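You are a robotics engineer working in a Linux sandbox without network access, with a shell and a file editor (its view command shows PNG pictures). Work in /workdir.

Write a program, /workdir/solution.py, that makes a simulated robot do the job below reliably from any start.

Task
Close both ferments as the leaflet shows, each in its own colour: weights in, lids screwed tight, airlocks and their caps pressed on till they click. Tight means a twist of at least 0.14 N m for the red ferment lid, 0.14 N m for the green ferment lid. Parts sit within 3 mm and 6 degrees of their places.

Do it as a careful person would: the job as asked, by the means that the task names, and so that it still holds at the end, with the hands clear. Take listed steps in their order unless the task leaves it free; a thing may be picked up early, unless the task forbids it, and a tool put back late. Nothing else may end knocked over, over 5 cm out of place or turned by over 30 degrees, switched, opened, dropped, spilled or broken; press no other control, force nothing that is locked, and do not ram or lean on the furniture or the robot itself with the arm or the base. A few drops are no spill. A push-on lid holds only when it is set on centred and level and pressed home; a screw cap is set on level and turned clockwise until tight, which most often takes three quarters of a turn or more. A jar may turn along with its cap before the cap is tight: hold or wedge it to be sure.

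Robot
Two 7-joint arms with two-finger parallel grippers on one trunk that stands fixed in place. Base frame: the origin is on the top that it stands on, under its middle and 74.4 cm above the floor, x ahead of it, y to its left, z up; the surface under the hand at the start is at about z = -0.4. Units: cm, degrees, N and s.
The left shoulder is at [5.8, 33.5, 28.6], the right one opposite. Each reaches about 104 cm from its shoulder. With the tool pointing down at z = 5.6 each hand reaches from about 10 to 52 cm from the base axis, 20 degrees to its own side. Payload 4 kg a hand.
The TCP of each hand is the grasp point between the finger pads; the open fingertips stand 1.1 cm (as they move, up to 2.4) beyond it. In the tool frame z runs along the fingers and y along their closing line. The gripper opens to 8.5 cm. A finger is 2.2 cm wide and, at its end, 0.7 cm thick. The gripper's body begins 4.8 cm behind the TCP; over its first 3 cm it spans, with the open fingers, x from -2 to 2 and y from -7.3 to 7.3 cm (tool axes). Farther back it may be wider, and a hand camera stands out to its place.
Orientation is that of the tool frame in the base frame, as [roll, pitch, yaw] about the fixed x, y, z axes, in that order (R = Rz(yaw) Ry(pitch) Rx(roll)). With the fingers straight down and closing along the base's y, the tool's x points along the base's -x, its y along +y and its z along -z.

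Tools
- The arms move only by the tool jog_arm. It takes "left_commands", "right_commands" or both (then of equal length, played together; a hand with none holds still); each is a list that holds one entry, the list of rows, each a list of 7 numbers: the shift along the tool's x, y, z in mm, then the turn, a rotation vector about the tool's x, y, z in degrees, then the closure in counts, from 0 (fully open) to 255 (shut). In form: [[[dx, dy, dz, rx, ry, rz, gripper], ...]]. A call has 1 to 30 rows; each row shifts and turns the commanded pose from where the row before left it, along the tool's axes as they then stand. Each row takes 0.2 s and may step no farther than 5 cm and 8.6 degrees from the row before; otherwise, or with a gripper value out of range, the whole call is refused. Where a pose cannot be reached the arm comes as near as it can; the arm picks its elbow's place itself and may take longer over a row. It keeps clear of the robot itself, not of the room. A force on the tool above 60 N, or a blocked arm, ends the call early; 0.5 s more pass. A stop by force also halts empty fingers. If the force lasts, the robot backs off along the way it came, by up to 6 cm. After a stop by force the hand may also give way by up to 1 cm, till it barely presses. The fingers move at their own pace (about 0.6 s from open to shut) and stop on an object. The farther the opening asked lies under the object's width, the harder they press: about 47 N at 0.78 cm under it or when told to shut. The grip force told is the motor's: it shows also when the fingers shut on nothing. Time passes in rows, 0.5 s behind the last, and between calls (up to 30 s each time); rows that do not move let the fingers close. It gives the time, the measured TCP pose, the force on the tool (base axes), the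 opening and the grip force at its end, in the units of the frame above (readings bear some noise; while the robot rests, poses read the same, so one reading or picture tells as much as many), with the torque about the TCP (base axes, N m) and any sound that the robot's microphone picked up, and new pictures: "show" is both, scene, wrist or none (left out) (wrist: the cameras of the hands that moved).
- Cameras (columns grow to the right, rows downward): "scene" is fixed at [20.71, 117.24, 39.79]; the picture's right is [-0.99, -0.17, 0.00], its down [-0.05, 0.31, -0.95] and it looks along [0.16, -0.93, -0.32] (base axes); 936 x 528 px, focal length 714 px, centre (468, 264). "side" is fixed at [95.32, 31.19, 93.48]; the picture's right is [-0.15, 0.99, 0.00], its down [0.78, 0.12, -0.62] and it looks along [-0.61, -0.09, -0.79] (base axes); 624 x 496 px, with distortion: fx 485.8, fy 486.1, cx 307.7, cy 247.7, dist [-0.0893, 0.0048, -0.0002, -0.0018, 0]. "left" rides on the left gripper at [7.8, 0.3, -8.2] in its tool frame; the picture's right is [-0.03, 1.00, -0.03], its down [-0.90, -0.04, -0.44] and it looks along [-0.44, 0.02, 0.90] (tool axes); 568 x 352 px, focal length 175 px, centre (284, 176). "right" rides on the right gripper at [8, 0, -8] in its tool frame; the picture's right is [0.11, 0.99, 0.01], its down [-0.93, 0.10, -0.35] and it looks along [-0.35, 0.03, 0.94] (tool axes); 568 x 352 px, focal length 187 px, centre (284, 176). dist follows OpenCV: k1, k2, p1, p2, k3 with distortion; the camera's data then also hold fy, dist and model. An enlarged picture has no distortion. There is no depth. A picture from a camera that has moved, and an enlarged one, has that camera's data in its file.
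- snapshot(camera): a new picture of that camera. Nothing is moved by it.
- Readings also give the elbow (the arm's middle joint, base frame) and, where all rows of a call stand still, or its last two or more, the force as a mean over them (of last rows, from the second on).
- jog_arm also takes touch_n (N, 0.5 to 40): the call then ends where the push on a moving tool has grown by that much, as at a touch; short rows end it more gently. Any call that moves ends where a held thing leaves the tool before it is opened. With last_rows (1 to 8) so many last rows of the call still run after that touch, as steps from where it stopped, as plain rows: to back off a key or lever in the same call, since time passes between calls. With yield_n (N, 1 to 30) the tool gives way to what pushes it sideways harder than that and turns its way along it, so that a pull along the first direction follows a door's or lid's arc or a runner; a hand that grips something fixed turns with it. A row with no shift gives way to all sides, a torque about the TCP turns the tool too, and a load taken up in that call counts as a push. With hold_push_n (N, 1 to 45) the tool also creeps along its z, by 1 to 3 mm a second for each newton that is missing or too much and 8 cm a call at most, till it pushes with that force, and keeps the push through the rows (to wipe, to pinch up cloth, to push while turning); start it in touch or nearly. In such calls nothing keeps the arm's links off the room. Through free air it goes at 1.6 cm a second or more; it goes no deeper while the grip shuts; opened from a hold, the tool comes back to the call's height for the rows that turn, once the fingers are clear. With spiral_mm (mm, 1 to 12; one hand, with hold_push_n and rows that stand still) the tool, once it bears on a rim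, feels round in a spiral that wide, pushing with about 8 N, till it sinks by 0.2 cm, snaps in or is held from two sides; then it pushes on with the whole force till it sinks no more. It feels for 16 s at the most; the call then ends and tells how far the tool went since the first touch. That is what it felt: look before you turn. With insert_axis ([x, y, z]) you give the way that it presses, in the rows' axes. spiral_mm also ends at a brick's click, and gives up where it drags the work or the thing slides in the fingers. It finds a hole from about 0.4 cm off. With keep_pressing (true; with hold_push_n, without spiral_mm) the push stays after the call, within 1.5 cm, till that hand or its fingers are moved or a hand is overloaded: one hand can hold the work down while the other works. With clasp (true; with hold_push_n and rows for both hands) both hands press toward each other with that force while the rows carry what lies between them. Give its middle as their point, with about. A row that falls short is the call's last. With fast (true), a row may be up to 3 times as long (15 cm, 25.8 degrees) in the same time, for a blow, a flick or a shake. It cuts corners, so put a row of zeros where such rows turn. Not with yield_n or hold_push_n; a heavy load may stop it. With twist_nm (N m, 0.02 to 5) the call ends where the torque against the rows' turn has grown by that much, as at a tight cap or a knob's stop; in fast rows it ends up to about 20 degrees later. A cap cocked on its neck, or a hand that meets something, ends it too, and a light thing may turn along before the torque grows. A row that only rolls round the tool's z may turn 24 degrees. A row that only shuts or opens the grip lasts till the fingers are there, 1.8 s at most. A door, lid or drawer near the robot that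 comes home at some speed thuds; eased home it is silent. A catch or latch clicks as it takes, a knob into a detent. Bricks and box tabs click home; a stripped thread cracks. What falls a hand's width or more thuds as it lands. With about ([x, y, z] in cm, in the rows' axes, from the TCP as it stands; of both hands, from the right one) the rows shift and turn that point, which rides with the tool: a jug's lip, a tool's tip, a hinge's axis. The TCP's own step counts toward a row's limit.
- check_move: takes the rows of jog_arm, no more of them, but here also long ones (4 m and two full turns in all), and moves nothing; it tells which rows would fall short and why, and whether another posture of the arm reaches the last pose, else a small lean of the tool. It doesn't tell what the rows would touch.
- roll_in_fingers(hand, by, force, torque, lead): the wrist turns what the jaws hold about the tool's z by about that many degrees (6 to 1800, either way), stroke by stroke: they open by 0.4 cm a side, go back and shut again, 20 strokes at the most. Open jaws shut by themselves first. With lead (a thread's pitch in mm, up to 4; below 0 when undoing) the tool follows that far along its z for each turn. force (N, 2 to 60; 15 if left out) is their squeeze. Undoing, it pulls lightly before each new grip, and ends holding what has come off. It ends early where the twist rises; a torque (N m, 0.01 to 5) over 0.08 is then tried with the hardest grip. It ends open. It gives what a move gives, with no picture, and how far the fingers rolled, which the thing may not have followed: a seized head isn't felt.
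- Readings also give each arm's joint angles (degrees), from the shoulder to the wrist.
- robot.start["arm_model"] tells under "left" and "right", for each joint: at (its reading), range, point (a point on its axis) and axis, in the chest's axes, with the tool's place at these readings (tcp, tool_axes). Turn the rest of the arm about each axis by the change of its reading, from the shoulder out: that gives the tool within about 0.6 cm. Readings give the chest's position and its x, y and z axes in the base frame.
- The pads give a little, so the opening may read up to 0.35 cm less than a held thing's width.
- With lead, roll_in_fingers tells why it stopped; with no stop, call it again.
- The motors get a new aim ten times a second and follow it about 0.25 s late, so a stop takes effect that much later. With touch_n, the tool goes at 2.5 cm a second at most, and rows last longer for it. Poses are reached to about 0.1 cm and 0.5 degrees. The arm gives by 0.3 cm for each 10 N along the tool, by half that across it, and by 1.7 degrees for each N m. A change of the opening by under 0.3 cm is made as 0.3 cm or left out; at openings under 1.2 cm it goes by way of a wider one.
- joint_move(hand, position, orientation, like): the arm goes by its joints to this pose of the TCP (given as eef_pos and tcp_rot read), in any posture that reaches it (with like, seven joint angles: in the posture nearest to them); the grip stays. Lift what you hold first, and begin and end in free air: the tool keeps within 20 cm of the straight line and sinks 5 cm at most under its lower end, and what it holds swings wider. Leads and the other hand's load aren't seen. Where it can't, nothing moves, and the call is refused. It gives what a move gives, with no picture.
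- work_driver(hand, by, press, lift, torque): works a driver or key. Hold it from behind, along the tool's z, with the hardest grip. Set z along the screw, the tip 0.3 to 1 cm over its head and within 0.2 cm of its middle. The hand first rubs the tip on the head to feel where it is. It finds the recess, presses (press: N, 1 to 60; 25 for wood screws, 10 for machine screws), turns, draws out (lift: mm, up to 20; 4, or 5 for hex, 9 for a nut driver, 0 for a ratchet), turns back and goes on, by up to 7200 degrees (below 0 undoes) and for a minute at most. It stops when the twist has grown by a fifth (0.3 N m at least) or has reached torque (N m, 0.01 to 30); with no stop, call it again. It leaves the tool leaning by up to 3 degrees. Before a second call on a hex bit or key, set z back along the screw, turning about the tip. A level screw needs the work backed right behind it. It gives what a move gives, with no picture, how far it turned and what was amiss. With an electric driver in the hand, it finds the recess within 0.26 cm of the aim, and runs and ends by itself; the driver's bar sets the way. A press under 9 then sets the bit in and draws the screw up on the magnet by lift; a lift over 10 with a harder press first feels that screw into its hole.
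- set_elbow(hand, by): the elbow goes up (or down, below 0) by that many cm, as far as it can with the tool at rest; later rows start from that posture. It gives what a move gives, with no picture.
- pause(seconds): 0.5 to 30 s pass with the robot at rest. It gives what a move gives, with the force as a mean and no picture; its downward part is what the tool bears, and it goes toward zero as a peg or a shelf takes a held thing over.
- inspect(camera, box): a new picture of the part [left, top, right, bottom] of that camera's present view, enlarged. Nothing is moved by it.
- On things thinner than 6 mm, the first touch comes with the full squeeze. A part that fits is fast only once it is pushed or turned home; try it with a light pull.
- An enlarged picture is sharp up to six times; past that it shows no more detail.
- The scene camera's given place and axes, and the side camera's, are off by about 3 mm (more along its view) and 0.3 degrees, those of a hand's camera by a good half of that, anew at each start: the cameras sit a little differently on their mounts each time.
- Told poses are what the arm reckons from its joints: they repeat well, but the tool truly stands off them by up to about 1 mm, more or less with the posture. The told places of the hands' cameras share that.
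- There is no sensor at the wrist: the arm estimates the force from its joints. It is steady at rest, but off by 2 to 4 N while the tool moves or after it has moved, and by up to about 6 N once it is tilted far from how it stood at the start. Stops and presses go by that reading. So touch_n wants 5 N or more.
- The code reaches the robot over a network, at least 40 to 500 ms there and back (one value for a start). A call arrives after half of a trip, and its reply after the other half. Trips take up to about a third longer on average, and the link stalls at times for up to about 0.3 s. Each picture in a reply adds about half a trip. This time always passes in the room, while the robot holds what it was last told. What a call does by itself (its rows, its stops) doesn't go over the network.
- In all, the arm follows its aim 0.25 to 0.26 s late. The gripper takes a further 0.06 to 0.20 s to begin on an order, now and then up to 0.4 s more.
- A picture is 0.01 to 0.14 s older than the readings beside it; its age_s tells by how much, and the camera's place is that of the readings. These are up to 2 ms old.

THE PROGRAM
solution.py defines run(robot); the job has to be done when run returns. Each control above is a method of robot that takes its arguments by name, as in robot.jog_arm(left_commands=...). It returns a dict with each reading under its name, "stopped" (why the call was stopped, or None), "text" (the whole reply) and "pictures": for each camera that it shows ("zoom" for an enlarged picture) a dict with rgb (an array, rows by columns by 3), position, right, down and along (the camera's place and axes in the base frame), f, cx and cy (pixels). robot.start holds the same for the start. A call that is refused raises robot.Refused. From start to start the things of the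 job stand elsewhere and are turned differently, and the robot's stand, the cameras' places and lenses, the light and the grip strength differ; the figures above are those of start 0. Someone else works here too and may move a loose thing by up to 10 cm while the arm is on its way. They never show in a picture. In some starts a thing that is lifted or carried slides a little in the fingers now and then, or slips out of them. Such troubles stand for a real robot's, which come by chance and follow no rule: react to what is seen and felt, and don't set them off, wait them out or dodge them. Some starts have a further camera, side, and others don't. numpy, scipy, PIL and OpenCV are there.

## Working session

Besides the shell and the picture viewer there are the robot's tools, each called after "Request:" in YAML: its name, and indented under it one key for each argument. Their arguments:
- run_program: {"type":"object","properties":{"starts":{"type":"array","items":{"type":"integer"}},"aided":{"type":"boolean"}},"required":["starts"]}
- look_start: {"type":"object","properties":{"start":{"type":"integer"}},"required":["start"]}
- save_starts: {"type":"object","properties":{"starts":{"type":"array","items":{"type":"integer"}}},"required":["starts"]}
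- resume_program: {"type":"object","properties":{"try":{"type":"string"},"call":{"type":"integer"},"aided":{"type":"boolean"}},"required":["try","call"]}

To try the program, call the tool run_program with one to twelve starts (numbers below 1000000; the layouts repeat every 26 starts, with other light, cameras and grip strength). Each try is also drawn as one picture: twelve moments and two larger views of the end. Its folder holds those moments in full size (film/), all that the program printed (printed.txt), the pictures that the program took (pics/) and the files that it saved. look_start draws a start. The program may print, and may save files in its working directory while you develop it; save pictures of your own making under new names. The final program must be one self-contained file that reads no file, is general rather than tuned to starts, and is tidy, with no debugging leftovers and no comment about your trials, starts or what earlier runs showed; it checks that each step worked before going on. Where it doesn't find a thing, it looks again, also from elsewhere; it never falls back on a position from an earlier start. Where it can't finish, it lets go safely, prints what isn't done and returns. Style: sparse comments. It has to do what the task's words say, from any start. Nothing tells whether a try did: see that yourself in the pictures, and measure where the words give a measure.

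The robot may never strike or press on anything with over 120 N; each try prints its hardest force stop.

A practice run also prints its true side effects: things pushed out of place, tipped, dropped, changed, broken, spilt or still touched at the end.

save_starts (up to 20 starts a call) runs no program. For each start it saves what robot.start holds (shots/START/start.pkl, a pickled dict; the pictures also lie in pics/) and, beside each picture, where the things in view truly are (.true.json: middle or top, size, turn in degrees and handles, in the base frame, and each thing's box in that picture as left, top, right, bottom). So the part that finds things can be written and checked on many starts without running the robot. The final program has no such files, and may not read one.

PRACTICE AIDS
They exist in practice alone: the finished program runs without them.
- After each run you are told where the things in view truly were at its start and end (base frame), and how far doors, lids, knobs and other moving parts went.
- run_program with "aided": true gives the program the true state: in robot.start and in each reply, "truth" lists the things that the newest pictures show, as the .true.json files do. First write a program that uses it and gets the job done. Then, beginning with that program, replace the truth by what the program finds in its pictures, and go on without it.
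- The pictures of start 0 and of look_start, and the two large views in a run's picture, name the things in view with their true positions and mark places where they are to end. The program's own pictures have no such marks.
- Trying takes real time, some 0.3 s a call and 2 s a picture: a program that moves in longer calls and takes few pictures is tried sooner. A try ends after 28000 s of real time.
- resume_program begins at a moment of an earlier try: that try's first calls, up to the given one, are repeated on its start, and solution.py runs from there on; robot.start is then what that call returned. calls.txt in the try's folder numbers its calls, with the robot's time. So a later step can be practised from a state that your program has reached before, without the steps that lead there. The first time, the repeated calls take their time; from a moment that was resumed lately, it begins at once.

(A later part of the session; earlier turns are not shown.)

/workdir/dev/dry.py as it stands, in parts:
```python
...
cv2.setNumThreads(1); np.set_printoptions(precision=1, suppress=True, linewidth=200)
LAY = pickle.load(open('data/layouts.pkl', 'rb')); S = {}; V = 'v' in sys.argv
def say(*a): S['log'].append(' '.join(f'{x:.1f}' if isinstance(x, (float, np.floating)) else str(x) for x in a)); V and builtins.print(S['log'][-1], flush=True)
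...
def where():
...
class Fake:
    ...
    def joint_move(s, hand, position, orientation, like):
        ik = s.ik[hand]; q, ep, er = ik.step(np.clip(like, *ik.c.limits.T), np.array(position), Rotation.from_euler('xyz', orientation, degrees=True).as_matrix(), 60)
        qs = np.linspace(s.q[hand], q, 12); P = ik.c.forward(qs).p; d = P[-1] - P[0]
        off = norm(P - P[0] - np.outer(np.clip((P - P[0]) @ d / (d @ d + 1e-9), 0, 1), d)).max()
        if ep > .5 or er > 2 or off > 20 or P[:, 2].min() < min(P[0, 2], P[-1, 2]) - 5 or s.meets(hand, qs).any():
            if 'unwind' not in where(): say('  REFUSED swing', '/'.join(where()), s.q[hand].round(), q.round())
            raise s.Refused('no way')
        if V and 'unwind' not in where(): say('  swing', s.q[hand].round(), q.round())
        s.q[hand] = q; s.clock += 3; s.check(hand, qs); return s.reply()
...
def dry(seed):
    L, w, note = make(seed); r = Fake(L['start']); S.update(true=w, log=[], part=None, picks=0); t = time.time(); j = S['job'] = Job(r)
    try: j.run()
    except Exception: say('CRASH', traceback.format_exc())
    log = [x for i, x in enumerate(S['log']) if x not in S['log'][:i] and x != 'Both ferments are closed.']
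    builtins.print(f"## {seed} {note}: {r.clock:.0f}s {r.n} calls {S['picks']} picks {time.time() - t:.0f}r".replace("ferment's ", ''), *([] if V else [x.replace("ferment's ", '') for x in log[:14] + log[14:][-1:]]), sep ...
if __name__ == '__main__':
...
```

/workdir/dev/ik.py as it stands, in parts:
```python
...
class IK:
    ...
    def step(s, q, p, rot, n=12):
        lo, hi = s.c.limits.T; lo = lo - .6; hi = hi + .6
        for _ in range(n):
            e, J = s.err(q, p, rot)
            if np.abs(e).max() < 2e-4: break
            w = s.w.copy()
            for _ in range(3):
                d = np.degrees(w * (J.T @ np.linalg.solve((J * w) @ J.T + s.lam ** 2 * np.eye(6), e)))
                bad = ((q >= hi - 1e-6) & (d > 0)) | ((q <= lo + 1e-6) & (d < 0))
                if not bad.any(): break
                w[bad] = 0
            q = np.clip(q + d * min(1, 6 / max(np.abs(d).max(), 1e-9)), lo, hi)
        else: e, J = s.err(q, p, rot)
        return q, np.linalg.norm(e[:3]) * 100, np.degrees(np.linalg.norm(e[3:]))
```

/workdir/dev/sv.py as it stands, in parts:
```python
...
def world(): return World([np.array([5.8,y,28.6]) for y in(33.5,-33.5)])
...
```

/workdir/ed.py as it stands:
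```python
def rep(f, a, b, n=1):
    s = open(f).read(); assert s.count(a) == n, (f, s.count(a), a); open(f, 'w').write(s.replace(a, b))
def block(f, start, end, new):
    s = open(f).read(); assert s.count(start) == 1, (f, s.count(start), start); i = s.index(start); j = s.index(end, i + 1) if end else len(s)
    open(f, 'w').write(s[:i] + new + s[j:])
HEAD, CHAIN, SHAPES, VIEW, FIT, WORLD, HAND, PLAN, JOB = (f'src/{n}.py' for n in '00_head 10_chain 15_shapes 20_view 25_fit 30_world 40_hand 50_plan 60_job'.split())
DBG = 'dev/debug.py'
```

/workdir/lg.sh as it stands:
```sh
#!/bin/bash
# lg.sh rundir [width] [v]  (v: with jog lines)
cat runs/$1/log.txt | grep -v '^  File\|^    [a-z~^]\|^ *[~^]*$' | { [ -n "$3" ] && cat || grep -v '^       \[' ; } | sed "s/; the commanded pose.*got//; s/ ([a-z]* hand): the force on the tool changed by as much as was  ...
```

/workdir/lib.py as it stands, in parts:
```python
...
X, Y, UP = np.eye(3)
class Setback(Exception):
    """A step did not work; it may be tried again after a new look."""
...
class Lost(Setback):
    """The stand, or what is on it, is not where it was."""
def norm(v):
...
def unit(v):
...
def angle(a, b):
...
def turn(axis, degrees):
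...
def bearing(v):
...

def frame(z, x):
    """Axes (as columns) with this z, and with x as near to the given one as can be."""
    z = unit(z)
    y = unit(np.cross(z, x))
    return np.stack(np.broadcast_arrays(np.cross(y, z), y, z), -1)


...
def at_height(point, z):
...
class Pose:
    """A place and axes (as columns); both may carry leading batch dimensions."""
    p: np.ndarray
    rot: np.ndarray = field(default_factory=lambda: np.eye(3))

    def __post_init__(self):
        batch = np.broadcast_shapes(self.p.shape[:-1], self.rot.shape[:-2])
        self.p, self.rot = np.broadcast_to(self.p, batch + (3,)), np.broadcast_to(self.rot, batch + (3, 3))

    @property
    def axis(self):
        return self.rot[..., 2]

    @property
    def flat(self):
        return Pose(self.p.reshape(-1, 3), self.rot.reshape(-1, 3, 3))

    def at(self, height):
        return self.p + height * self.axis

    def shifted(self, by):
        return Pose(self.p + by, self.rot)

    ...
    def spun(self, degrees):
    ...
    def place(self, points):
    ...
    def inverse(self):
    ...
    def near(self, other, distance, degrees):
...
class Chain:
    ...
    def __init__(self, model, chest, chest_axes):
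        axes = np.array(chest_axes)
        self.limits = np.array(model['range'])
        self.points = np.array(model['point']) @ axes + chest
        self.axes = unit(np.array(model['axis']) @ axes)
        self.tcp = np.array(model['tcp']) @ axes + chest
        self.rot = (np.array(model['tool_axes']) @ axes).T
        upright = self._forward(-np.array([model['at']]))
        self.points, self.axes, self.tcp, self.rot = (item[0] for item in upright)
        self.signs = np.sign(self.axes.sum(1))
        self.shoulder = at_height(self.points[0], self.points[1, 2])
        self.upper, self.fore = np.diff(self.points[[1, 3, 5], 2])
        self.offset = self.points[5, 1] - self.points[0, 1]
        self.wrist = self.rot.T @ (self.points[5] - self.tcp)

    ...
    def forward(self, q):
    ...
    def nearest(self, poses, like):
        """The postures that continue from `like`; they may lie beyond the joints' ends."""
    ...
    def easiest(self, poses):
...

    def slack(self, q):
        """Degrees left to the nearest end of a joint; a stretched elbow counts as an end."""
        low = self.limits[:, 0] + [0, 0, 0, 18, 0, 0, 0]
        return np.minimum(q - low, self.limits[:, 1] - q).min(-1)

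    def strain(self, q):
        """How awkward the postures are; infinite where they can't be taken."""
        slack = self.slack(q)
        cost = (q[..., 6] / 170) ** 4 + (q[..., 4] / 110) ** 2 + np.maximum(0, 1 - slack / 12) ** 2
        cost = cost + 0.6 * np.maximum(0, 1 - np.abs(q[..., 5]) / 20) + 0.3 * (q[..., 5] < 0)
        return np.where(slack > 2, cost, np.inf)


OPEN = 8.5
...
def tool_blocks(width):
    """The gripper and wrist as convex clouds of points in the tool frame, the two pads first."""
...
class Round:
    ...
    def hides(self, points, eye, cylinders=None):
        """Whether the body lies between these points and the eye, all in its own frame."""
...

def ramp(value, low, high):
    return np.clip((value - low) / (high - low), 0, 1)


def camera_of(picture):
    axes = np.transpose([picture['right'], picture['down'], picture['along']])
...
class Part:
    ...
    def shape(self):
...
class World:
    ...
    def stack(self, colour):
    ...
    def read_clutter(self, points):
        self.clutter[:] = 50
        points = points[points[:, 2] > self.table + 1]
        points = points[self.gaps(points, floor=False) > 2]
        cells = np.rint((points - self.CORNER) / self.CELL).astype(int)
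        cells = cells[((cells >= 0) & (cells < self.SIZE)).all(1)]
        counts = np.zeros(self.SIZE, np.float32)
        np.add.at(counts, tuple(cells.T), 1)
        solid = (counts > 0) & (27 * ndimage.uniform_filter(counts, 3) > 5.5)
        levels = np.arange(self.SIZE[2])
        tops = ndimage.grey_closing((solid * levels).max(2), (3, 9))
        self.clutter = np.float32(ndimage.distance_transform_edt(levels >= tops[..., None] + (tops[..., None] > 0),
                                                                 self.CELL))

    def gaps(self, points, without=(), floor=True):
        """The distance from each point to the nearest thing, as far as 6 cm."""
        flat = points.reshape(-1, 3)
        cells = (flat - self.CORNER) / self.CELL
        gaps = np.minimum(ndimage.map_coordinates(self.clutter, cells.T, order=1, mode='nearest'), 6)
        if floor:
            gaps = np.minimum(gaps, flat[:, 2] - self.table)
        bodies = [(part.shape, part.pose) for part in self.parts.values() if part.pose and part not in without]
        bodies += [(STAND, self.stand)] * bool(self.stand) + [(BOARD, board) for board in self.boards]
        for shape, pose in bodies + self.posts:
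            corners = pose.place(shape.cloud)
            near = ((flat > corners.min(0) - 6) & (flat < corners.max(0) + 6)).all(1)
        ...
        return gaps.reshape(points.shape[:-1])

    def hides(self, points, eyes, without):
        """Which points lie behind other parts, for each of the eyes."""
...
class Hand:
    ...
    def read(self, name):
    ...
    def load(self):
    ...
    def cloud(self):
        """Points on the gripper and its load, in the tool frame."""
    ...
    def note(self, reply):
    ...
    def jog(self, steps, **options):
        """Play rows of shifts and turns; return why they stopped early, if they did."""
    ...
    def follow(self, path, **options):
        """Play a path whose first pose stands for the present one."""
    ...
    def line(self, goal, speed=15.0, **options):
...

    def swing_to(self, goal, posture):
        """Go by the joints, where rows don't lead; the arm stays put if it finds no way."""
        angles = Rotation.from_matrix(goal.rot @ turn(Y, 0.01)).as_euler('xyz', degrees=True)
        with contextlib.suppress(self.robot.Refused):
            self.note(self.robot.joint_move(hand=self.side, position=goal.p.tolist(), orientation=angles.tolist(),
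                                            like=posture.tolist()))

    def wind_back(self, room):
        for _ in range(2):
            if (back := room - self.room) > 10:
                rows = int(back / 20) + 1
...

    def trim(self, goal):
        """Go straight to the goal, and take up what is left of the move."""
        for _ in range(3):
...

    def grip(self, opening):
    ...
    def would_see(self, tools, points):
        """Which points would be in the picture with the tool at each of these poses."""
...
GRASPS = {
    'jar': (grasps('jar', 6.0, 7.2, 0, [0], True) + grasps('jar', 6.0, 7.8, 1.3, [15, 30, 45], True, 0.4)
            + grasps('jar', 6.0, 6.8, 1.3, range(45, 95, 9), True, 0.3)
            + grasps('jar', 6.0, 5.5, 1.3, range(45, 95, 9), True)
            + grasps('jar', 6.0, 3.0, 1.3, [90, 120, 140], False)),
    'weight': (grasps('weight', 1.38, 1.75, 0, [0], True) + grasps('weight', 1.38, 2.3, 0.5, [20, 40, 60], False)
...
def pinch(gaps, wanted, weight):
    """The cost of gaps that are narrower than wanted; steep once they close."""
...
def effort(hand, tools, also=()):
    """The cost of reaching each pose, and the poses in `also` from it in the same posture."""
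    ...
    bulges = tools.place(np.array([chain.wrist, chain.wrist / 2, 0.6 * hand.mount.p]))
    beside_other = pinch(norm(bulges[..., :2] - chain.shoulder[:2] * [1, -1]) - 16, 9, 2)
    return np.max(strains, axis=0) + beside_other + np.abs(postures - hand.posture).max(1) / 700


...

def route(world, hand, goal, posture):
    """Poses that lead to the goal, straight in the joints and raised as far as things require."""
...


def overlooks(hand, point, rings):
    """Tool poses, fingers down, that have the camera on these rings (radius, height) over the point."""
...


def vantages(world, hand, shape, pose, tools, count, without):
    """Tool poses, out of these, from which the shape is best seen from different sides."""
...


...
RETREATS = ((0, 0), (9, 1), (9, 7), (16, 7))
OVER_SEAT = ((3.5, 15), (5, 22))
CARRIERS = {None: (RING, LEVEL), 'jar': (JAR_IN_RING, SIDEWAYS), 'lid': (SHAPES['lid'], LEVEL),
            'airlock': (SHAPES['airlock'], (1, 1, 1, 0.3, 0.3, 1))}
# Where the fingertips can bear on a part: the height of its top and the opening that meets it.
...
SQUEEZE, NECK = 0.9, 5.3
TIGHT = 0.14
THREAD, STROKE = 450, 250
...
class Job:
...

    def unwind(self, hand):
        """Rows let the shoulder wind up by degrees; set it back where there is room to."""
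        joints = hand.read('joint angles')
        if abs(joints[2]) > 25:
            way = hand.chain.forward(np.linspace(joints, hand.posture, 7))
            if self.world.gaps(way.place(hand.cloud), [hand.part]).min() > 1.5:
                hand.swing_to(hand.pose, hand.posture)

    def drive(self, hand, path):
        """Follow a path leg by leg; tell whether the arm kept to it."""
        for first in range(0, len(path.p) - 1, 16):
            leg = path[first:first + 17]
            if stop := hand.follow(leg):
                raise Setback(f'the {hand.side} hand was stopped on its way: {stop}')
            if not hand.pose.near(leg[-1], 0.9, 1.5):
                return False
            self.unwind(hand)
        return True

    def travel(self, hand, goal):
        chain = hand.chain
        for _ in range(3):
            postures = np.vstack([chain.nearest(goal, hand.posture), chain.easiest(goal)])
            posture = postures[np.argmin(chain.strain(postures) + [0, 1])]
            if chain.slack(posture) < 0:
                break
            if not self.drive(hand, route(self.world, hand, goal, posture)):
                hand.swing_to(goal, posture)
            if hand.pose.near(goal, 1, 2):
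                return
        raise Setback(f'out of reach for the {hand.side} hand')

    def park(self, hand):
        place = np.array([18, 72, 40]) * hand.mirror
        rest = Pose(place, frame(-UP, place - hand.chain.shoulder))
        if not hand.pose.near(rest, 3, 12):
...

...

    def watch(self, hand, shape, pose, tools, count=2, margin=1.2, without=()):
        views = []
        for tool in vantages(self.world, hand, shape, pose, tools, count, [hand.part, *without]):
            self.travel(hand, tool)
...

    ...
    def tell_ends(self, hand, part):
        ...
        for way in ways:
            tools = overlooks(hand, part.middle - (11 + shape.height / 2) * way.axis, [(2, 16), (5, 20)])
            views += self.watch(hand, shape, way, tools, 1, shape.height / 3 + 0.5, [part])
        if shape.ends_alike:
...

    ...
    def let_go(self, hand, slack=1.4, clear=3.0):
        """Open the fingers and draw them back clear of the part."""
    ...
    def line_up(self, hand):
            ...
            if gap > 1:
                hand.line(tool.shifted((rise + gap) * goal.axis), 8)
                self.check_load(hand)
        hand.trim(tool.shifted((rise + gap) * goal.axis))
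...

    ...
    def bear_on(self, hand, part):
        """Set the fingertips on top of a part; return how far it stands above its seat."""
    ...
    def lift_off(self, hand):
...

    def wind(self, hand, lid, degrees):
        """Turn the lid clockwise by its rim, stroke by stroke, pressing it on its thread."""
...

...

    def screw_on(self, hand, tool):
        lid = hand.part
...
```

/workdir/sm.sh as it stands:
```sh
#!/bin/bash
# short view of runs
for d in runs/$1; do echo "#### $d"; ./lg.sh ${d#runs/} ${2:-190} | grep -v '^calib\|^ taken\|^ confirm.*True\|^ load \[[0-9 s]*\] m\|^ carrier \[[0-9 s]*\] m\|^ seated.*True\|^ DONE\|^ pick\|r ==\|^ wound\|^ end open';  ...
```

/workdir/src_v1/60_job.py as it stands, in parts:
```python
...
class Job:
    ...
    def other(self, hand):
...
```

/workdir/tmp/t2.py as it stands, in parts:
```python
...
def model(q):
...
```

```bash
cd /workdir && cat > tmp/e.py <<'E'
from ed import *
rep(CHAIN,"        self.limits = np.array(model['range'])\n","""        self.low, self.high = np.transpose(model['range']).astype(float)
        # A stretched elbow counts as a joint's end.
        self.low[3] += 18
""")
block(CHAIN,"    def slack(self, q):","    def strain(",'''    def slack(self, q):
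        """Degrees left to the nearest end of a joint."""
        return np.minimum(q - self.low, self.high - q).min(-1)

    def raised(self, q, top, span):
        """The posture with its tool at least this high and its wrist at most this far out, as the joints allow."""
        pose = self.forward(q[None])
        out = at_height(pose.p[0] + pose.rot[0] @ self.wrist - self.shoulder, 0)
        moved = pose.shifted(max(top - pose.p[0, 2], 0) * UP - max(norm(out) - span, 0) * unit(out))
        return self.nearest(moved, q)[0].clip(np.minimum(self.low + 8, q), np.maximum(self.high - 8, q))

''')
rep(CHAIN,"        cost = cost + 0.6 * np.maximum(0, 1 - np.abs(q[..., 5]) / 20) + 0.3 * (q[..., 5] < 0)\n",
"        cost = cost + 0.6 * ramp(np.abs(q[..., 5]), 20, 0) + 0.8 * (q[..., 5] < 0) + 1.5 * ramp(q[..., 3], 60, 20)\n")
rep(VIEW,'''def ramp(value, low, high):
    return np.clip((value - low) / (high - low), 0, 1)


''','')
rep(HEAD,"def frame(z, x):",'''def ramp(value, low, high):
    return np.clip((value - low) / (high - low), 0, 1)


def frame(z, x):''')
block(WORLD,"        self.clutter = np.float32(ndimage.distance_transform_edt(","    def gaps(",'''        free = levels >= tops[..., None] + (tops[..., None] > 0)
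        outside, inside = (np.float32(ndimage.distance_transform_edt(side, self.CELL)) for side in (free, ~free))
        self.clutter = np.where(free, outside, self.CELL - inside)

''')
block(HAND,"    def swing_to(self","    def wind_back(",'''    def swing_to(self, goal, posture):
        """Go by the joints; return why that stopped early, if it did. The arm stays put if it finds no way."""
        angles = Rotation.from_matrix(goal.rot @ turn(Y, 0.01)).as_euler('xyz', degrees=True)
        try:
            return self.note(self.robot.joint_move(hand=self.side, position=goal.p.tolist(),
                                                   orientation=angles.tolist(), like=posture.tolist()))
        except self.robot.Refused:
            return None

''')
rep(PLAN,"* [1, -1]) - 16, 9, 2)","* [1, -1]) - 12, 12, 1)")
block(PLAN,"def route(","def overlooks(",'''def paced(chain, knots):
    """Postures from knot to knot, straight in the joints and a row apart."""
    fine = np.vstack([np.linspace(a, b, 40) for a, b in itertools.pairwise(knots)])
    poses = chain.forward(fine)
    steps = poses[:-1].inverse() @ poses[1:]
    rows = np.maximum(norm(steps.p) / 4, np.degrees(Rotation.from_matrix(steps.rot).magnitude()) / 7)
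    clock = np.concatenate([[0], np.cumsum(rows + 1e-6)])
    ticks = np.linspace(0, clock[-1], int(clock[-1]) + 2)
    return np.stack([np.interp(ticks, clock, joint) for joint in fine.T], 1)


def clearance(world, hand, postures, without=()):
    """How near the arm and its load come to anything in each posture."""
    spine = hand.chain.spine(postures)
    other_arm = hand.other.chain.spine(hand.other.read('joint angles')[None])[0]
    return np.min([world.gaps(hand.chain.forward(postures).place(hand.cloud), [hand.part, *without]).min(1),
                   world.gaps(spine[:, 8:16]).min(1) - 4,
                   norm(spine[:, :, None] - other_arm).min((1, 2)) - 12.5], axis=0)


def route(world, hand, posture):
    """Postures that lead to this one, raised and drawn in as far as things require."""
    options = []
    for span, top in itertools.product((100, 55, 40), world.table + np.array([0, 14, 20, 27, 35, 45])):
        corners = [hand.chain.raised(end, top, span) for end in (hand.posture, posture)]
        postures = paced(hand.chain, [hand.posture, *corners, posture])
        gaps = clearance(world, hand, postures)[1:-1, None]
        cramped = np.sum(pinch(gaps, 3.5, 3) + pinch(gaps, 1, 30))
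        options.append((cramped + 0.1 * len(postures), postures))
        if cramped < 0.1:
            break
    postures = min(options, key=lambda option: option[0])[1]
    gaps = clearance(world, hand, postures, [part for part in world.parts.values() if part.astray])
    if gaps.min() < min(gaps[0] - 0.2, gaps[-1] - 0.2, 0.3):
        raise Setback(f'no free way for the {hand.side} hand')
    return postures


''')
block(PLAN,"def vantages(",None,'''def vantages(world, hand, shape, pose, tools, count, without, endwise):
    """Tool poses, out of these, from which the shape is best seen from different sides, or endwise its foot."""
    points = pose.place(shape.ring_points)
    eyes = (tools @ hand.mount).p
    seen = np.mean(hand.would_see(tools, points) & ~world.hides(points, eyes, without), axis=1)
    costs = effort(hand, tools) + 0.02 * norm(tools.p - tools.p.mean(0)) + 3 * (1 - seen + ramp(seen, 0.3, 0))
    gaps = world.gaps(tools.place(hand.cloud), [hand.part])
    costs += np.where(gaps.min(1) > 0.8, pinch(gaps, 3, 4), np.inf)
    costs += 3 * endwise * ramp(angle(pose.p - eyes, pose.axis), 60, 80)
    if np.isinf(costs.min()):
        raise Setback(f'no room for the {hand.side} hand to look')
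    chosen = []
    for _ in range(count):
        chosen.append(costs.argmin())
        costs += 4 * ramp(angle(eyes - pose.p, eyes[chosen[-1]] - pose.p), 24, 5)
        costs += angle(tools.rot[..., 0], tools.rot[chosen[-1], :, 0]) / 300
    return [tools[i] for i in reversed(chosen)]
''')
block(JOB,"    def unwind(","    def park(",'''    def unwind(self, hand):
        """Rows let the shoulder wind up by degrees; set it back where there is room to."""
        joints = hand.read('joint angles')
        if abs(joints[2]) > 25 and clearance(self.world, hand, np.linspace(joints, hand.posture, 7)).min() > 1.5:
            hand.swing_to(hand.pose, hand.posture)

    def drive(self, hand, postures, by_joints):
        """Go through the postures leg by leg; tell whether the arm kept to them."""
        for first in range(0, len(postures) - 1, 16):
            leg = postures[first:first + 17]
            path = hand.chain.forward(leg)
            # Rows leave it open which way a straight wrist will bend.
            if by_joints or np.abs(leg[:, 5]).min() < 10:
                stopped = any(hand.swing_to(path[i], leg[i]) for i in range(len(leg) - 1, 0, -4)[::-1])
            else:
                stopped = hand.follow(path)
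            if stopped:
                raise Lost(f'the {hand.side} hand met something on its way')
            if not hand.pose.near(path[-1], 0.9, 1.5):
                return False
            self.unwind(hand)
        return True

    def travel(self, hand, goal):
        chain = hand.chain
        for by_joints in (False, True, False):
            postures = np.vstack([chain.nearest(goal, hand.posture), chain.easiest(goal)])
            posture = postures[np.argmin(chain.strain(postures) + [0, 1])]
            if chain.slack(posture) < 0:
                break
            if self.drive(hand, route(self.world, hand, posture), by_joints):
                return
        raise Setback(f'out of reach for the {hand.side} hand')

''')
rep(JOB,"""count=2, margin=1.2, without=()):
        views = []
        for tool in vantages(self.world, hand, shape, pose, tools, count, [hand.part, *without]):""","""count=2, margin=1.2, without=(), endwise=False):
        views = []
        for tool in vantages(self.world, hand, shape, pose, tools, count, [hand.part, *without], endwise):""")
rep(JOB,"""[(2, 16), (5, 20)])
            views += self.watch(hand, shape, way, tools, 1, shape.height / 3 + 0.5, [part])""","""BEFORE_END)
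            views += self.watch(hand, shape, way, tools, 1, shape.height / 3 + 0.5, [part], endwise=True)""")
rep(JOB,"OVER_SEAT = ((3.5, 15), (5, 22))\n","OVER_SEAT = ((3.5, 15), (5, 22))\nBEFORE_END = ((2, 16), (5, 20), (9, 17), (9, 30))\n")
rep('dev/ik.py',"lo, hi = s.c.limits.T; lo = lo - .6; hi = hi + .6","lo = s.c.low - [0, 0, 0, 18, 0, 0, 0] - .6; hi = s.c.high + .6")
rep('dev/dry.py',"np.clip(like, *ik.c.limits.T)","np.clip(like, ik.c.low, ik.c.high)")
E
./e; cat > dr.sh <<'E'
#!/bin/bash
# dr.sh 'python list expr'
cd /workdir; ./py -c pass
PYTHONPATH=/workdir python3 dev/dry.py "list($1)[0::2]" > tmp/o1.txt 2>&1 &
PYTHONPATH=/workdir python3 dev/dry.py "list($1)[1::2]" > tmp/o2.txt 2>&1; wait
cat tmp/o1.txt tmp/o2.txt > tmp/o.txt; echo "$(grep -c '^##' tmp/o.txt) runs, $(grep -c '^Not done' tmp/o.txt) not done"
awk '/^##/{h=$0;n=0;next} {if(h){print h;h=""}; if(n++<5||/^Not/)print}' tmp/o.txt | sed 's/  */ /g' | cut -c1-190
E
chmod +x dr.sh; ./dr.sh '[22,23,24,16,26,27,28,29,30,31,32,33]'
```

```text
unused: [] long: [] lines 1941
0 runs, 0 not done
Traceback (most recent call last):
 File "/workdir/dev/dry.py", line 5, in <module>
 import lib
 File "/workdir/lib.py", line 13, in <module>
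 import cv2
```

```bash
cd /workdir && cat tmp/o1.txt | tail -4; echo $PYTHONPATH; sed -i 's|PYTHONPATH=/workdir|PYTHONPATH=$PYTHONPATH:/workdir|' dr.sh;  ./dr.sh '[22,23,24,16,26,27,28,29,30,31,32,33]'
```

```text
    import lib
  File "/workdir/lib.py", line 13, in <module>
    import cv2
ModuleNotFoundError: No module named 'cv2'
12 runs, 1 not done
## 24 layout 24 stand [22.2 -6.6] ring 27: 840s 455 calls 16 picks 95r
 HIT -3.93 right take/approach/watch/travel/drive red airlock at [-7.3 7.4 26.4] tool pt [ 1.8 -8. -14.5] row 5/6
 HIT -2.46 right take/approach/travel/drive red airlock at [-12.5 6.6 45. ] tool pt [ -1.5 -4.8 -35. ] row 0/4
## 23 layout 23 stand [18.5 17.6] ring 15: 816s 431 calls 14 picks 62r
 HIT -0.69 right screw_on/wind/wind_back red lid at [11.6 31.5 28.6] tool pt [ 9.9 -1.9 -11.5] row 1/2
 HIT -0.69 right screw_on/wind/trim/line red lid at [11.6 31.5 24.1] tool pt [ 9.9 -1.9 -8. ] row 0/4
 HIT -0.57 right screw_on/wind/wind_back red lid at [11.8 31.6 28.6] tool pt [ 9.9 -1.9 -11.5] row 0/1
 HIT -0.57 right screw_on/wind/trim/line red lid at [11.8 31.6 27.6] tool pt [ 9.9 -1.9 -11.5] row 0/4
 HIT -0.69 right screw_on/tighten/wind_back red lid at [11.6 31.5 28.6] tool pt [ 9.9 -1.9 -11.5] row 0/1
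## 16 layout 16 stand [ 26.5 -11.5] ring 29: 501s 274 calls 8 picks 39r
Setback: no way to take the green weight.
 NEAR 0.41 right take/approach/travel/drive red lid at [11.2 28.4 25.3] tool pt [ -8.2 0. -14.5] row 2/3
Not done: green weight, green lid, green airlock, green bell, green cap.
## 33 layout 22 move green lid [ 29.8 -41.5 1.4] 1 drop green lid [ 35.5 -38.9 1.5] 170 stand [ 20.8 -15.2] ring 19: 863s 462 calls 16 picks 55r
 NEAR 0.32 right set_down/travel/drive/<genexpr>/swing_to green lid at [ 36.4 -41.9 7.2] tool pt [-3.2 0. 1.7] row 0/12
```

```bash
cd /workdir && (./py dev/dry.py '[24]' v > tmp/o1.txt &) ; sleep 1; ./py dev/dry.py '[16]' v > tmp/o2.txt; sleep 50; cat tmp/o1.txt tmp/o2.txt | sed "s/ferment's //; s/  */ /g" | cut -c1-170 | uniq; ./sm.sh 018_start16 | head
```

```text
 pick red jar right cost 1.8 at [33.3 13.9 2.4] tilt 90 tooltilt 27 [ 44. 35. 0. 110. -50. 29. 98.]
 pick green jar right cost 0.3 at [ 37.6 -43.3 6.4] tilt 1 tooltilt 1 [-19. 13. 0. 118. -1. 49. -10.]
 pick red weight right cost 1.1 at [20.9 23.4 2.2] tilt 2 tooltilt 2 [ 76. 45. 0. 72. 2. 62. -62.]
 pick green weight right cost 3.9 at [ 28.4 -44.8 2. ] tilt 2 tooltilt 18 [-30. 26. 0. 115. -1. 57. 1.] STAGE [ 34.6 -15.2 -0.4]
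 pick green weight right cost 0.2 at [ 34.6 -15.2 1. ] tilt 0 tooltilt 0 [ 32. 21. -0. 123. 0. 37. -2.]
 pick red lid left cost 4.4 at [27.4 43.7 1.8] tilt 1 tooltilt 20 [-33. 28. -0. 118. -5. 54. -9.] STAGE [33.5 14.8 -0.4]
 pick red lid left cost 0.5 at [33.5 14.8 0.6] tilt 0 tooltilt 0 [ 33. 23. -0. 125. 0. 32. 12.]
 pick green lid left cost 5.6 at [ 27.3 -35.9 1.6] tilt 0 tooltilt 20 [ 76. 49. 0. 72. 8. 40. -21.] STAGE [ 34.6 -15.2 -0.4]
 pick green lid left cost 0.5 at [ 34.6 -15.2 0.6] tilt 0 tooltilt 0 [59. 45. -0. 78. 0. 56. 76.]
 HIT -3.93 right take/approach/watch/travel/drive red airlock at [-7.3 7.4 26.4] tool pt [ 1.8 -8. -14.5] row 5/6
 HIT -2.46 right take/approach/travel/drive red airlock at [-12.5 6.6 45. ] tool pt [ -1.5 -4.8 -35. ] row 0/4
 pick red airlock right cost 3.4 at [12.9 22.1 1.3] tilt 92 tooltilt 32 [107. 40. 0. 103. 52. 42. 60.]
 pick green airlock right cost 0.3 at [ 36.5 -34.7 4.9] tilt 0 tooltilt 0 [ -3. 12. -0. 124. 0. 45. 3.]
 pick red bell left cost 4.7 at [33.1 35. 0.8] tilt 90 tooltilt 15 [ 16. 21. 0. 131. 21. 38. -48.]
 pick green bell right cost 2.2 at [ 42.6 -27.7 0.7] tilt 88 tooltilt 13 [ 8. 36. 0. 98. -0. 58. -0.]
 pick red cap left cost 5.1 at [16.6 44.4 1.5] tilt 0 tooltilt 20 [-46. 20. -0. 132. 1. 47. 0.] STAGE [28.5 26.4 0.8]
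 pick red cap right cost 0.6 at [28.5 26.4 1.5] tilt 0 tooltilt 0 [69. 54. -0. 56. 0. 70. -9.]
 pick green cap left cost 0.5 at [ 27.1 -26.5 1.6] tilt 1 tooltilt 1 [ 70. 53. 0. 59. -0. 68. -10.]
Both ferments are closed.
## 24 layout 24 stand [22.2 -6.6] ring 27: 840s 455 calls 16 picks 81r
 pick red jar right cost 0.4 at [30. 19.6 6.2] tilt 0 tooltilt 0 [ 65. 43. 0. 68. -0. 70. -35.]
 pick green jar right cost 0.3 at [ 40.8 -50.2 6.1] tilt 1 tooltilt 1 [-27. 20. 0. 109. -1. 51. -3.]
 pick red weight right cost 0.4 at [20.8 17.8 1.9] tilt 1 tooltilt 1 [ 74. 39. -0. 85. 0. 55. -44.]
Setback: no way to take the green weight.
 NEAR 0.41 right take/approach/travel/drive red lid at [11.2 28.4 25.3] tool pt [ -8.2 0. -14.5] row 2/3
 pick red lid right cost 4.3 at [18.9 26.5 1.6] tilt 1 tooltilt 1 [ 77. 50. -0. 66. -1. 64. -92.]
 pick red airlock left cost 2.2 at [33. 36.1 2.1] tilt 89 tooltilt 39 [-54. 37. -0. 118. -31. 59. -20.]
 pick red bell left cost 0.4 at [29.4 35.4 2.4] tilt 0 tooltilt 15 [ -9. 21. 0. 122. -2. 52. -5.]
 pick red cap left cost 4.4 at [21.4 37.5 1.4] tilt 2 tooltilt 21 [ -7. 22. -0. 130. 5. 48. 3.] STAGE [32.7 8.8 -0.7]
 pick red cap left cost 0.4 at [32.7 8.8 -0.1] tilt 0 tooltilt 0 [ 42. 25. 0. 120. -0. 35. 3.]
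Not done: green weight, green ferment's lid, green ferment's airlock, green ferment's bell, green ferment's cap.
## 16 layout 16 stand [ 26.5 -11.5] ring 29: 501s 274 calls 8 picks 34r
#### runs/018_start16
[83 79s] survey table -0.72 stand [ 26.5 -11.5 -0.72] 2
 green weight at [ 31.61 -50.75 0.44] tilt 179.6 err [ 0.11 0.05 -1.46] true tilt 0
 HUNT [156 211s] red weight at [20.78 17.83 1.79] tilt 0.8 err [-0.02 0.13 -0.11] true tilt 0 m 0.75 0.20 0.20 0.23 0.11 0.08
Setback: no way to take the green weight.
 HUNT [199 270s] green weight at [ 31.54 -50.86 1.74] tilt 3.0 err [ 0.04 -0.06 -0.16] true tilt 0 m 0.73 0.21 0.18 0.14 0.11 0.14
 tight [315 436s] [0.23 0.04] turned 450.00
 tight [378 540s] [0.38 0.05] turned 450.00
Both ferments are closed.
[587 862s] END 1394.31
```

```bash
cd /workdir && cat > tmp/e.py <<'E'
from ed import *
rep(PLAN,"""* [1, -1]) - 12, 12, 1)
    return np.max(strains, axis=0) + beside_other + np""","""* [1, -1]) - 12, 13, 1.6)
    at_mast = 10 * ramp(-bearing((bulges[:, 0] - chain.shoulder) * hand.mirror), 92, 102)
    return np.max(strains, axis=0) + beside_other + at_mast + np""")
block(HAND,"    @property\n    def room(","    @property\n    def cloud(",'''    @property
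    def roll(self):
        """How far the wrist is turned clockwise."""
        return self.read('joint angles')[6] * np.sign(self.chain.axes[6] @ self.chain.rot[:, 2])

''')
block(HAND,"    def wind_back(","    def trim(","")
rep(PLAN,"def overlooks(",'''def turning_room(world, hand, lid, way=1):
    """How far the tool can turn over the lid: clockwise, or with way = -1 back."""
    steps = np.arange(5, 161 - way * hand.roll, 5)
    body = np.vstack(tool_blocks(OPEN)[6:-1])
    gaps = world.gaps(hand.pose.spun(way * np.r_[0, steps]).place(body), [lid, *world.stack(lid.ferment)]).min(1)
    return 5 * np.cumprod(gaps[1:] > min(gaps[0] - 0.1, 0.7)).sum()


def overlooks(''')
block(JOB,"    def wind(self","    def screw_on(",'''    def wind_back(self, hand, lid, wanted):
        """Turn the empty hand back till it has this much room clockwise; return what it has."""
        for _ in range(2):
            back = min(wanted - turning_room(self.world, hand, lid), turning_room(self.world, hand, lid, -1))
            if back > 10:
                rows = int(back / 20) + 1
                hand.jog([[0, 0, 0, 0, 0, -back / rows]] * rows)
        self.unwind(hand)
        return turning_room(self.world, hand, lid)

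    def wind(self, hand, lid, degrees):
        """Turn the lid clockwise by its rim, stroke by stroke, pressing it on its thread."""
        grasp, seat = GRASPS['lid'][0], self.world.seat(lid)
        while degrees > 1:
            if hand.part:
                stroke = np.clip(turning_room(self.world, hand, lid), 1, min(degrees, STROKE))
            else:
                hand.grip(grasp.width + 1.4)
                stroke = degrees / np.ceil(degrees / STROKE)
                stroke = min(stroke, max(self.wind_back(hand, lid, stroke + 20), 40))
                foot = at_height(seat.p, max(lid.pose.p[2], seat.p[2]))
                hand.trim(Pose(foot + grasp.held.p[2] * UP, frame(-UP, hand.pose.rot[:, 0])))
                hand.grip(grasp.width - SQUEEZE)
                hand.part, hand.held = lid, grasp.held
            axis = Pose(hand.load.p)
            turns = axis.spun(-np.linspace(0, stroke, int(stroke / 8) + 2)) @ axis.inverse()
            hand.follow(turns @ hand.pose, hold_push_n=13)
            self.let_go(hand, clear=2.5)
            degrees -= stroke

    def tighten(self, hand, lid):
        """Wedge the jar in its ring by bearing on the lid while turning it; return the twist and its height."""
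        def twist(**options):
            hand.jog([[0, 0, 0, 0, 0, 3]] * 4, **options)
            return hand.read('moment')[2]

        room = self.wind_back(hand, lid, 190)
        idle = np.mean([twist() for _ in range(4)])
        height, torques = self.bear_on(hand, lid), [0]
        for _ in range(np.clip(room // 12 - 4, 5, 10)):
            torque = twist(hold_push_n=35, keep_pressing=True) - idle
            if hand.read('contact_force')[2] > 25:
                torques.append(torque)
            if len(torques) > 4 and np.mean(torques[-3:]) > 1.8 * TIGHT:
                break
        self.lift_off(hand)
        return np.mean(torques[-3:]), height

''')
import pickle, numpy as np
L=pickle.load(open('data/layouts.pkl','rb')); L[16]['parts']['green','weight']=(np.array([31.5,-50.8,.48]),np.eye(3)); pickle.dump(L,open('data/layouts.pkl','wb'))
E
./e; ./lg.sh 026_start22 200 v | awk '/== green lid/,/== red airlock/' | sed -n '12,100p' | cut -c1-170; ./dr.sh '[23,24]+list(range(34,72))' > tmp/r.txt
```

```text
< truncated: earlier output is in /tmp/bash_jobs.1000/0d3f554eec87/stdout >
83 695s] l 5 t8 [ 16.4 -16.37 13.81] F [ 0.1 -0.7 0.5] Mz 0.09 w 6.08 41.60 j7 -89 ["stopped in row 5 TOUCH"] short 0.73
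 [385 703s] l 32 {'hold_push_n': 13} [ 16.37 -16.38 13.48] F [ 0.1 1.9 12.1] Mz 0.00 w 6.08 42.20 j7 122 short 0.40
 [386 705s] l 1 [ 16.37 -16.37 13.49] F [1.2 0.1 0.9] Mz -0.03 w 7.49 0.00 j7 122 
 [388 708s] l 1 [ 16.46 -16.35 17.1 ] F [ 1.7 -0.8 -1.3] Mz 0.00 w 7.49 0.10 j7 124 
 [394 719s] l 1 [ 16.44 -16.26 13.5 ] F [ 1.2 -1. 1. ] Mz 0.01 w 6.08 41.10 j7 -74 
 [395 726s] l 27 {'hold_push_n': 13} [ 16.43 -16.5 13.27] F [ 0.5 -0.5 14.4] Mz 0.11 w 6.08 41.10 j7 101 short 0.20
 [396 727s] l 1 [ 16.4 -16.49 13.26] F [ 1.5 -0.4 1.1] Mz -0.02 w 7.42 0.10 j7 101 
 wound 438.00
 [404 741s] l 1 [ 16.39 -16.27 16.65] F [ 1.2 -0.3 0.6] Mz 0.05 w 4.03 0.00 j7 10 
 [408 747s] l 8 t8 [ 16.38 -16.25 14.88] F [0. 0.3 2.1] Mz 0.10 w 4.03 0.50 j7 11 ["stopped in row 8 TOUCH"]
 [409 748s] l 4 t8 [ 16.47 -16.36 14.88] F [-0.2 -0.2 1.6] Mz -0.08 w 4.03 0.30 j7 12 ["stopped in row 4 TOUCH"]
 [410 750s] l 4 {'hold_push_n': 35, 'keep_pressing': True} [ 16.71 -16.36 14.72] F [ 0.3 6.4 33.3] Mz 0.21 w 4.35 9.30 j7 22 
 [411 752s] l 4 {'hold_push_n': 35, 'keep_pressing': True} [ 16.71 -16.47 14.82] F [ 0.8 5.8 33.3] Mz 0.17 w 3.97 8.20 j7 31 
 [412 755s] l 4 {'hold_push_n': 35, 'keep_pressing': True} [ 16.6 -16.65 14.66] F [-0.1 1.2 32.3] Mz 0.22 w 4.42 9.90 j7 41 
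 [413 758s] l 4 {'hold_push_n': 35, 'keep_pressing': True} [ 16.4 -16.78 14.59] F [-1. 0.3 30.8] Mz 0.10 w 4.29 9.70 j7 51 
 [414 759s] l 4 {'hold_push_n': 35, 'keep_pressing': True} [ 16.35 -16.83 14.49] F [-2.9 0.2 32.5] Mz 0.14 w 4.42 12.40 j7 61 
 [415 761s] l 4 {'hold_push_n': 35, 'keep_pressing': True} [ 16.36 -16.84 14.38] F [-2. 1. 34.7] Mz 0.11 w 4.61 15.40 j7 71 
 [416 763s] l 4 {'hold_push_n': 35, 'keep_pressing': True} [ 16.26 -16.78 14.34] F [-3.2 0.6 35. ] Mz 0.17 w 4.74 16.60 j7 80 
 [417 765s] l 4 {'hold_push_n': 35, 'keep_pressing': True} [ 16.14 -16.74 14.4 ] F [-3.8 3.4 33.9] Mz 0.02 w 4.67 15.60 j7 90 
 [418 767s] l 4 {'hold_push_n': 35, 'keep_pressing': True} [ 16.09 -16.65 14.37] F [-5.2 4.2 34. ] Mz 0.11 w 4.67 16.20 j7 100 
 [419 768s] l 4 {'hold_push_n': 35, 'keep_pressing': True} [ 16.15 -16.63 14.32] F [-4. 6.8 35.5] Mz 0.19 w 4.74 17.90 j7 110 
 [420 770s] l 3 [ 16.44 -16.23 16.37] F [ 2.2 -0.4 0.2] Mz -0.04 w 4.93 0.00 j7 109 ['stopped in row 3 (left hand): the held thing left the tool; the commanded pose is no
 tight [421 771s] [0.08 0.13] turned 450.00
 [422 772s] l 1 [ 16.18 -16.53 18.82] F [ 0.7 -1.2 1.2] Mz 0.04 w 7.49 0.00 j7 108 
 [428 783s] l 1 [ 16.42 -16.37 13.3 ] F [ 3. -1.2 2.6] Mz -0.01 w 6.11 34.20 j7 -110 
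 [430 791s] l 32 {'hold_push_n': 13} [ 16.31 -16.4 13.12] F [-0.3 1.4 12.4] Mz 0.09 w 6.08 34.20 j7 95 short 0.05
 [431 793s] l 1 [ 16.31 -16.41 13.09] F [0.3 0.3 0.1] Mz -0.07 w 7.52 0.10 j7 95 
 wound 450.00
 [439 807s] l 1 [ 16.48 -16.3 16.63] F [ 1.1 -0.4 0.2] Mz 0.02 w 4.00 0.00 j7 15 
 [443 812s] l 9 t8 [ 16.41 -16.29 14.88] F [ 0.5 -0.6 2. ] Mz -0.01 w 4.00 0.10 j7 16 ["stopped in row 9 TOUCH"]
 [444 814s] l 4 t8 [ 16.42 -16.32 14.88] F [ 0.7 -0.7 1.6] Mz -0.09 w 4.00 0.10 j7 16 ["stopped in row 4 TOUCH"]
 [445 816s] l 4 {'hold_push_n': 35, 'keep_pressing': True} [ 16.66 -16.53 14.86] F [-0.3 5.2 34.3] Mz 0.13 w 3.97 9.00 j7 25 
 [446 818s] l 4 {'hold_push_n': 35, 'keep_pressing': True} [ 16.62 -16.74 14.87] F [-0.4 3.2 35.1] Mz 0.47 w 3.90 6.80 j7 35 
 [447 820s] l 4 {'hold_push_n': 35, 'keep_pressing': True} [ 16.45 -16.83 14.86] F [-0.1 -0.1 33.9] Mz 0.48 w 3.90 7.00 j7 45 
 [448 821s] l 4 {'hold_push_n': 35, 'keep_pressing': True} [ 16.29 -16.89 14.86] F [-3. 1. 32.8] Mz 0.31 w 3.90 6.60 j7 55 
 [449 822s] l 3 [ 16.4 -16.25 16.18] F [ 0.8 -0.9 0.3] Mz -0.04 w 4.03 0.10 j7 54 ['stopped in row 3 (left hand): the held thing left the tool; the commanded pose is now 
 tight [450 824s] [0.41 0.13] turned 450.00
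 DONE [450 824s] true foot on carrier [ 0. 0. 10.15] tilt 0 yaw 57.00 -51.00
[450 824s] 1451r == red airlock
Still running in the background as job /tmp/bash_jobs.1000/0d3f554eec87 (pid 10633).
```

```bash
cd /workdir && grep -h " tight " runs/02*/log.txt | sed 's/.*s\] //' | awk '{printf "%s ", $0} END {print ""}' | sed 's/turned //g; s/\.00//g'; cat tmp/o1.txt tmp/o2.txt | awk '/^##/{h=$0;n=0;c++;next} {if(h){print h;h=""}; if(n++<5||/^Not/)print} END{print c}' | sed 's/  */ /g' | cut -c1-190
```

```text
[0.33 0.04] 450 [0.29 0.04] 451 [ 0.41 -0.02] 450 [0.26 0.12] 451 [0.43 0.06] 450 [0.4  0.06] 450 [0.49 0.03] 450 [ 0.41 -0.01] 450 [0.38 0.14] 450 [0.52 0.01] 451 [0.17 0.04] 450 [0.38 0.04] 450 [0.41 0.  ] 449 [ 0.39 -0.01] 448 [0.32 0.01] 449 [ 0.46 -0.05] 449 [0.34 0.13] 450 [0.33 0.03] 450 [0.37 0.03] 450 [0.37 0.08] 449 [0.39 0.  ] 449 [0.4  0.02] 450 [ 0.4  -0.02] 450 [0.39 0.05] 450 [0.35 0.08] 451 [0.28 0.17] 449 [0.36 0.08] 451 [0.42 0.06] 450 [0.31 0.16] 450 [0.48 0.04] 450 [ 0.32 -0.01] 449 [ 0.31 -0.01] 450 [0.38 0.13] 450 [ 0.5  -0.02] 450 [0.4  0.15] 450 [0.43 0.03] 449 [0.38 0.15] 451 [ 0.3 -0. ] 451 [0.26 0.12] 450 [ 0.26 -0.02] 450 [0.32 0.07] 450 [0.08 0.13] 450 [0.41 0.13] 450 [0.32 0.01] 450 [0.29 0.02] 449 [0.33 0.  ] 449 
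## 50 layout 17 move green bell [31.5 -8.1 1.1] 89 drop green cap [17.4 -3.7 0.7] 0 stand [23.6 5.3] ring 27: 758s 410 calls 13 picks 64r
 HIT -0.56 left line_up/line red jar at [21.4 7.3 5.9] tool pt [6. 2.3 4. ] row 5/6
## 52 layout 24 move green airlock [41.3 -9.8 1.2] 90 drop green weight [ 27.3 -22.1 2.3] 132 stand [22.2 19.5] ring 19: 560s 285 calls 7 picks 40r
Setback: no room for the right hand to look.
Not done: red jar, red weight, red lid, red airlock, red bell, red cap.
## 39 layout 24 move red airlock [17.2 27.3 1.4] 92 drop red jar [37.2 13.9 5.4] 0 stand [23.1 -2.4] ring 30: 731s 406 calls 13 picks 80r
 NEAR 0.41 left line_up/check_carrier/watch/travel/drive green lid at [ 12.7 -31.5 24.8] tool pt [ -1.8 8. -14.5] row 0/9
## 53 layout 17 move red jar [33.6 5.1 3.3] 87 drop green bell [ 24.5 -30. 2. ] 0 stand [18.7 -8.3] ring 26: 833s 453 calls 16 picks 78r
 HIT -0.20 right line_up/line red jar at [16.2 -5.8 6.3] tool pt [ 2.9 -0. 6. ] row 4/6
37
```

```bash
cd /workdir && sleep 100; cat tmp/r.txt | tail -12; cat > tmp/e.py <<'E'
from ed import *
rep(JOB,"(9, 17), (9, 30))","(9, 17), (9, 30), (16, 22))")
rep(JOB,"                hand.line(tool.shifted((rise + gap) * goal.axis), 8)\n","                self.travel(hand, tool.shifted((rise + gap) * goal.axis))\n")
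E
./e; ./dr.sh '[50,52,53]+list(range(72,171))' > tmp/r.txt
```

```text
unused: [] long: [] lines 1954
Still running in the background as job /tmp/bash_jobs.1000/23c9dfe2bdb1 (pid 10895).
```

```bash
cd /workdir && cat > ds.sh <<'E'
#!/bin/bash
cd /workdir; cat tmp/o1.txt tmp/o2.txt | tr -d '\0' | awk '/^##/{h=$0;n=0;c++;next} /NEAR 0\.[3-9]/{next} {if(h){print h;h=""}; if(n++<4||/^Not/)print} END{print c, "runs"}' | sed "s/  */ /g; s/ferment's //g" | cut -c1-190
E
chmod +x ds.sh; sleep 570
```

```text
(no output)
```

```bash
sleep 575
```

```text
(no output)
```

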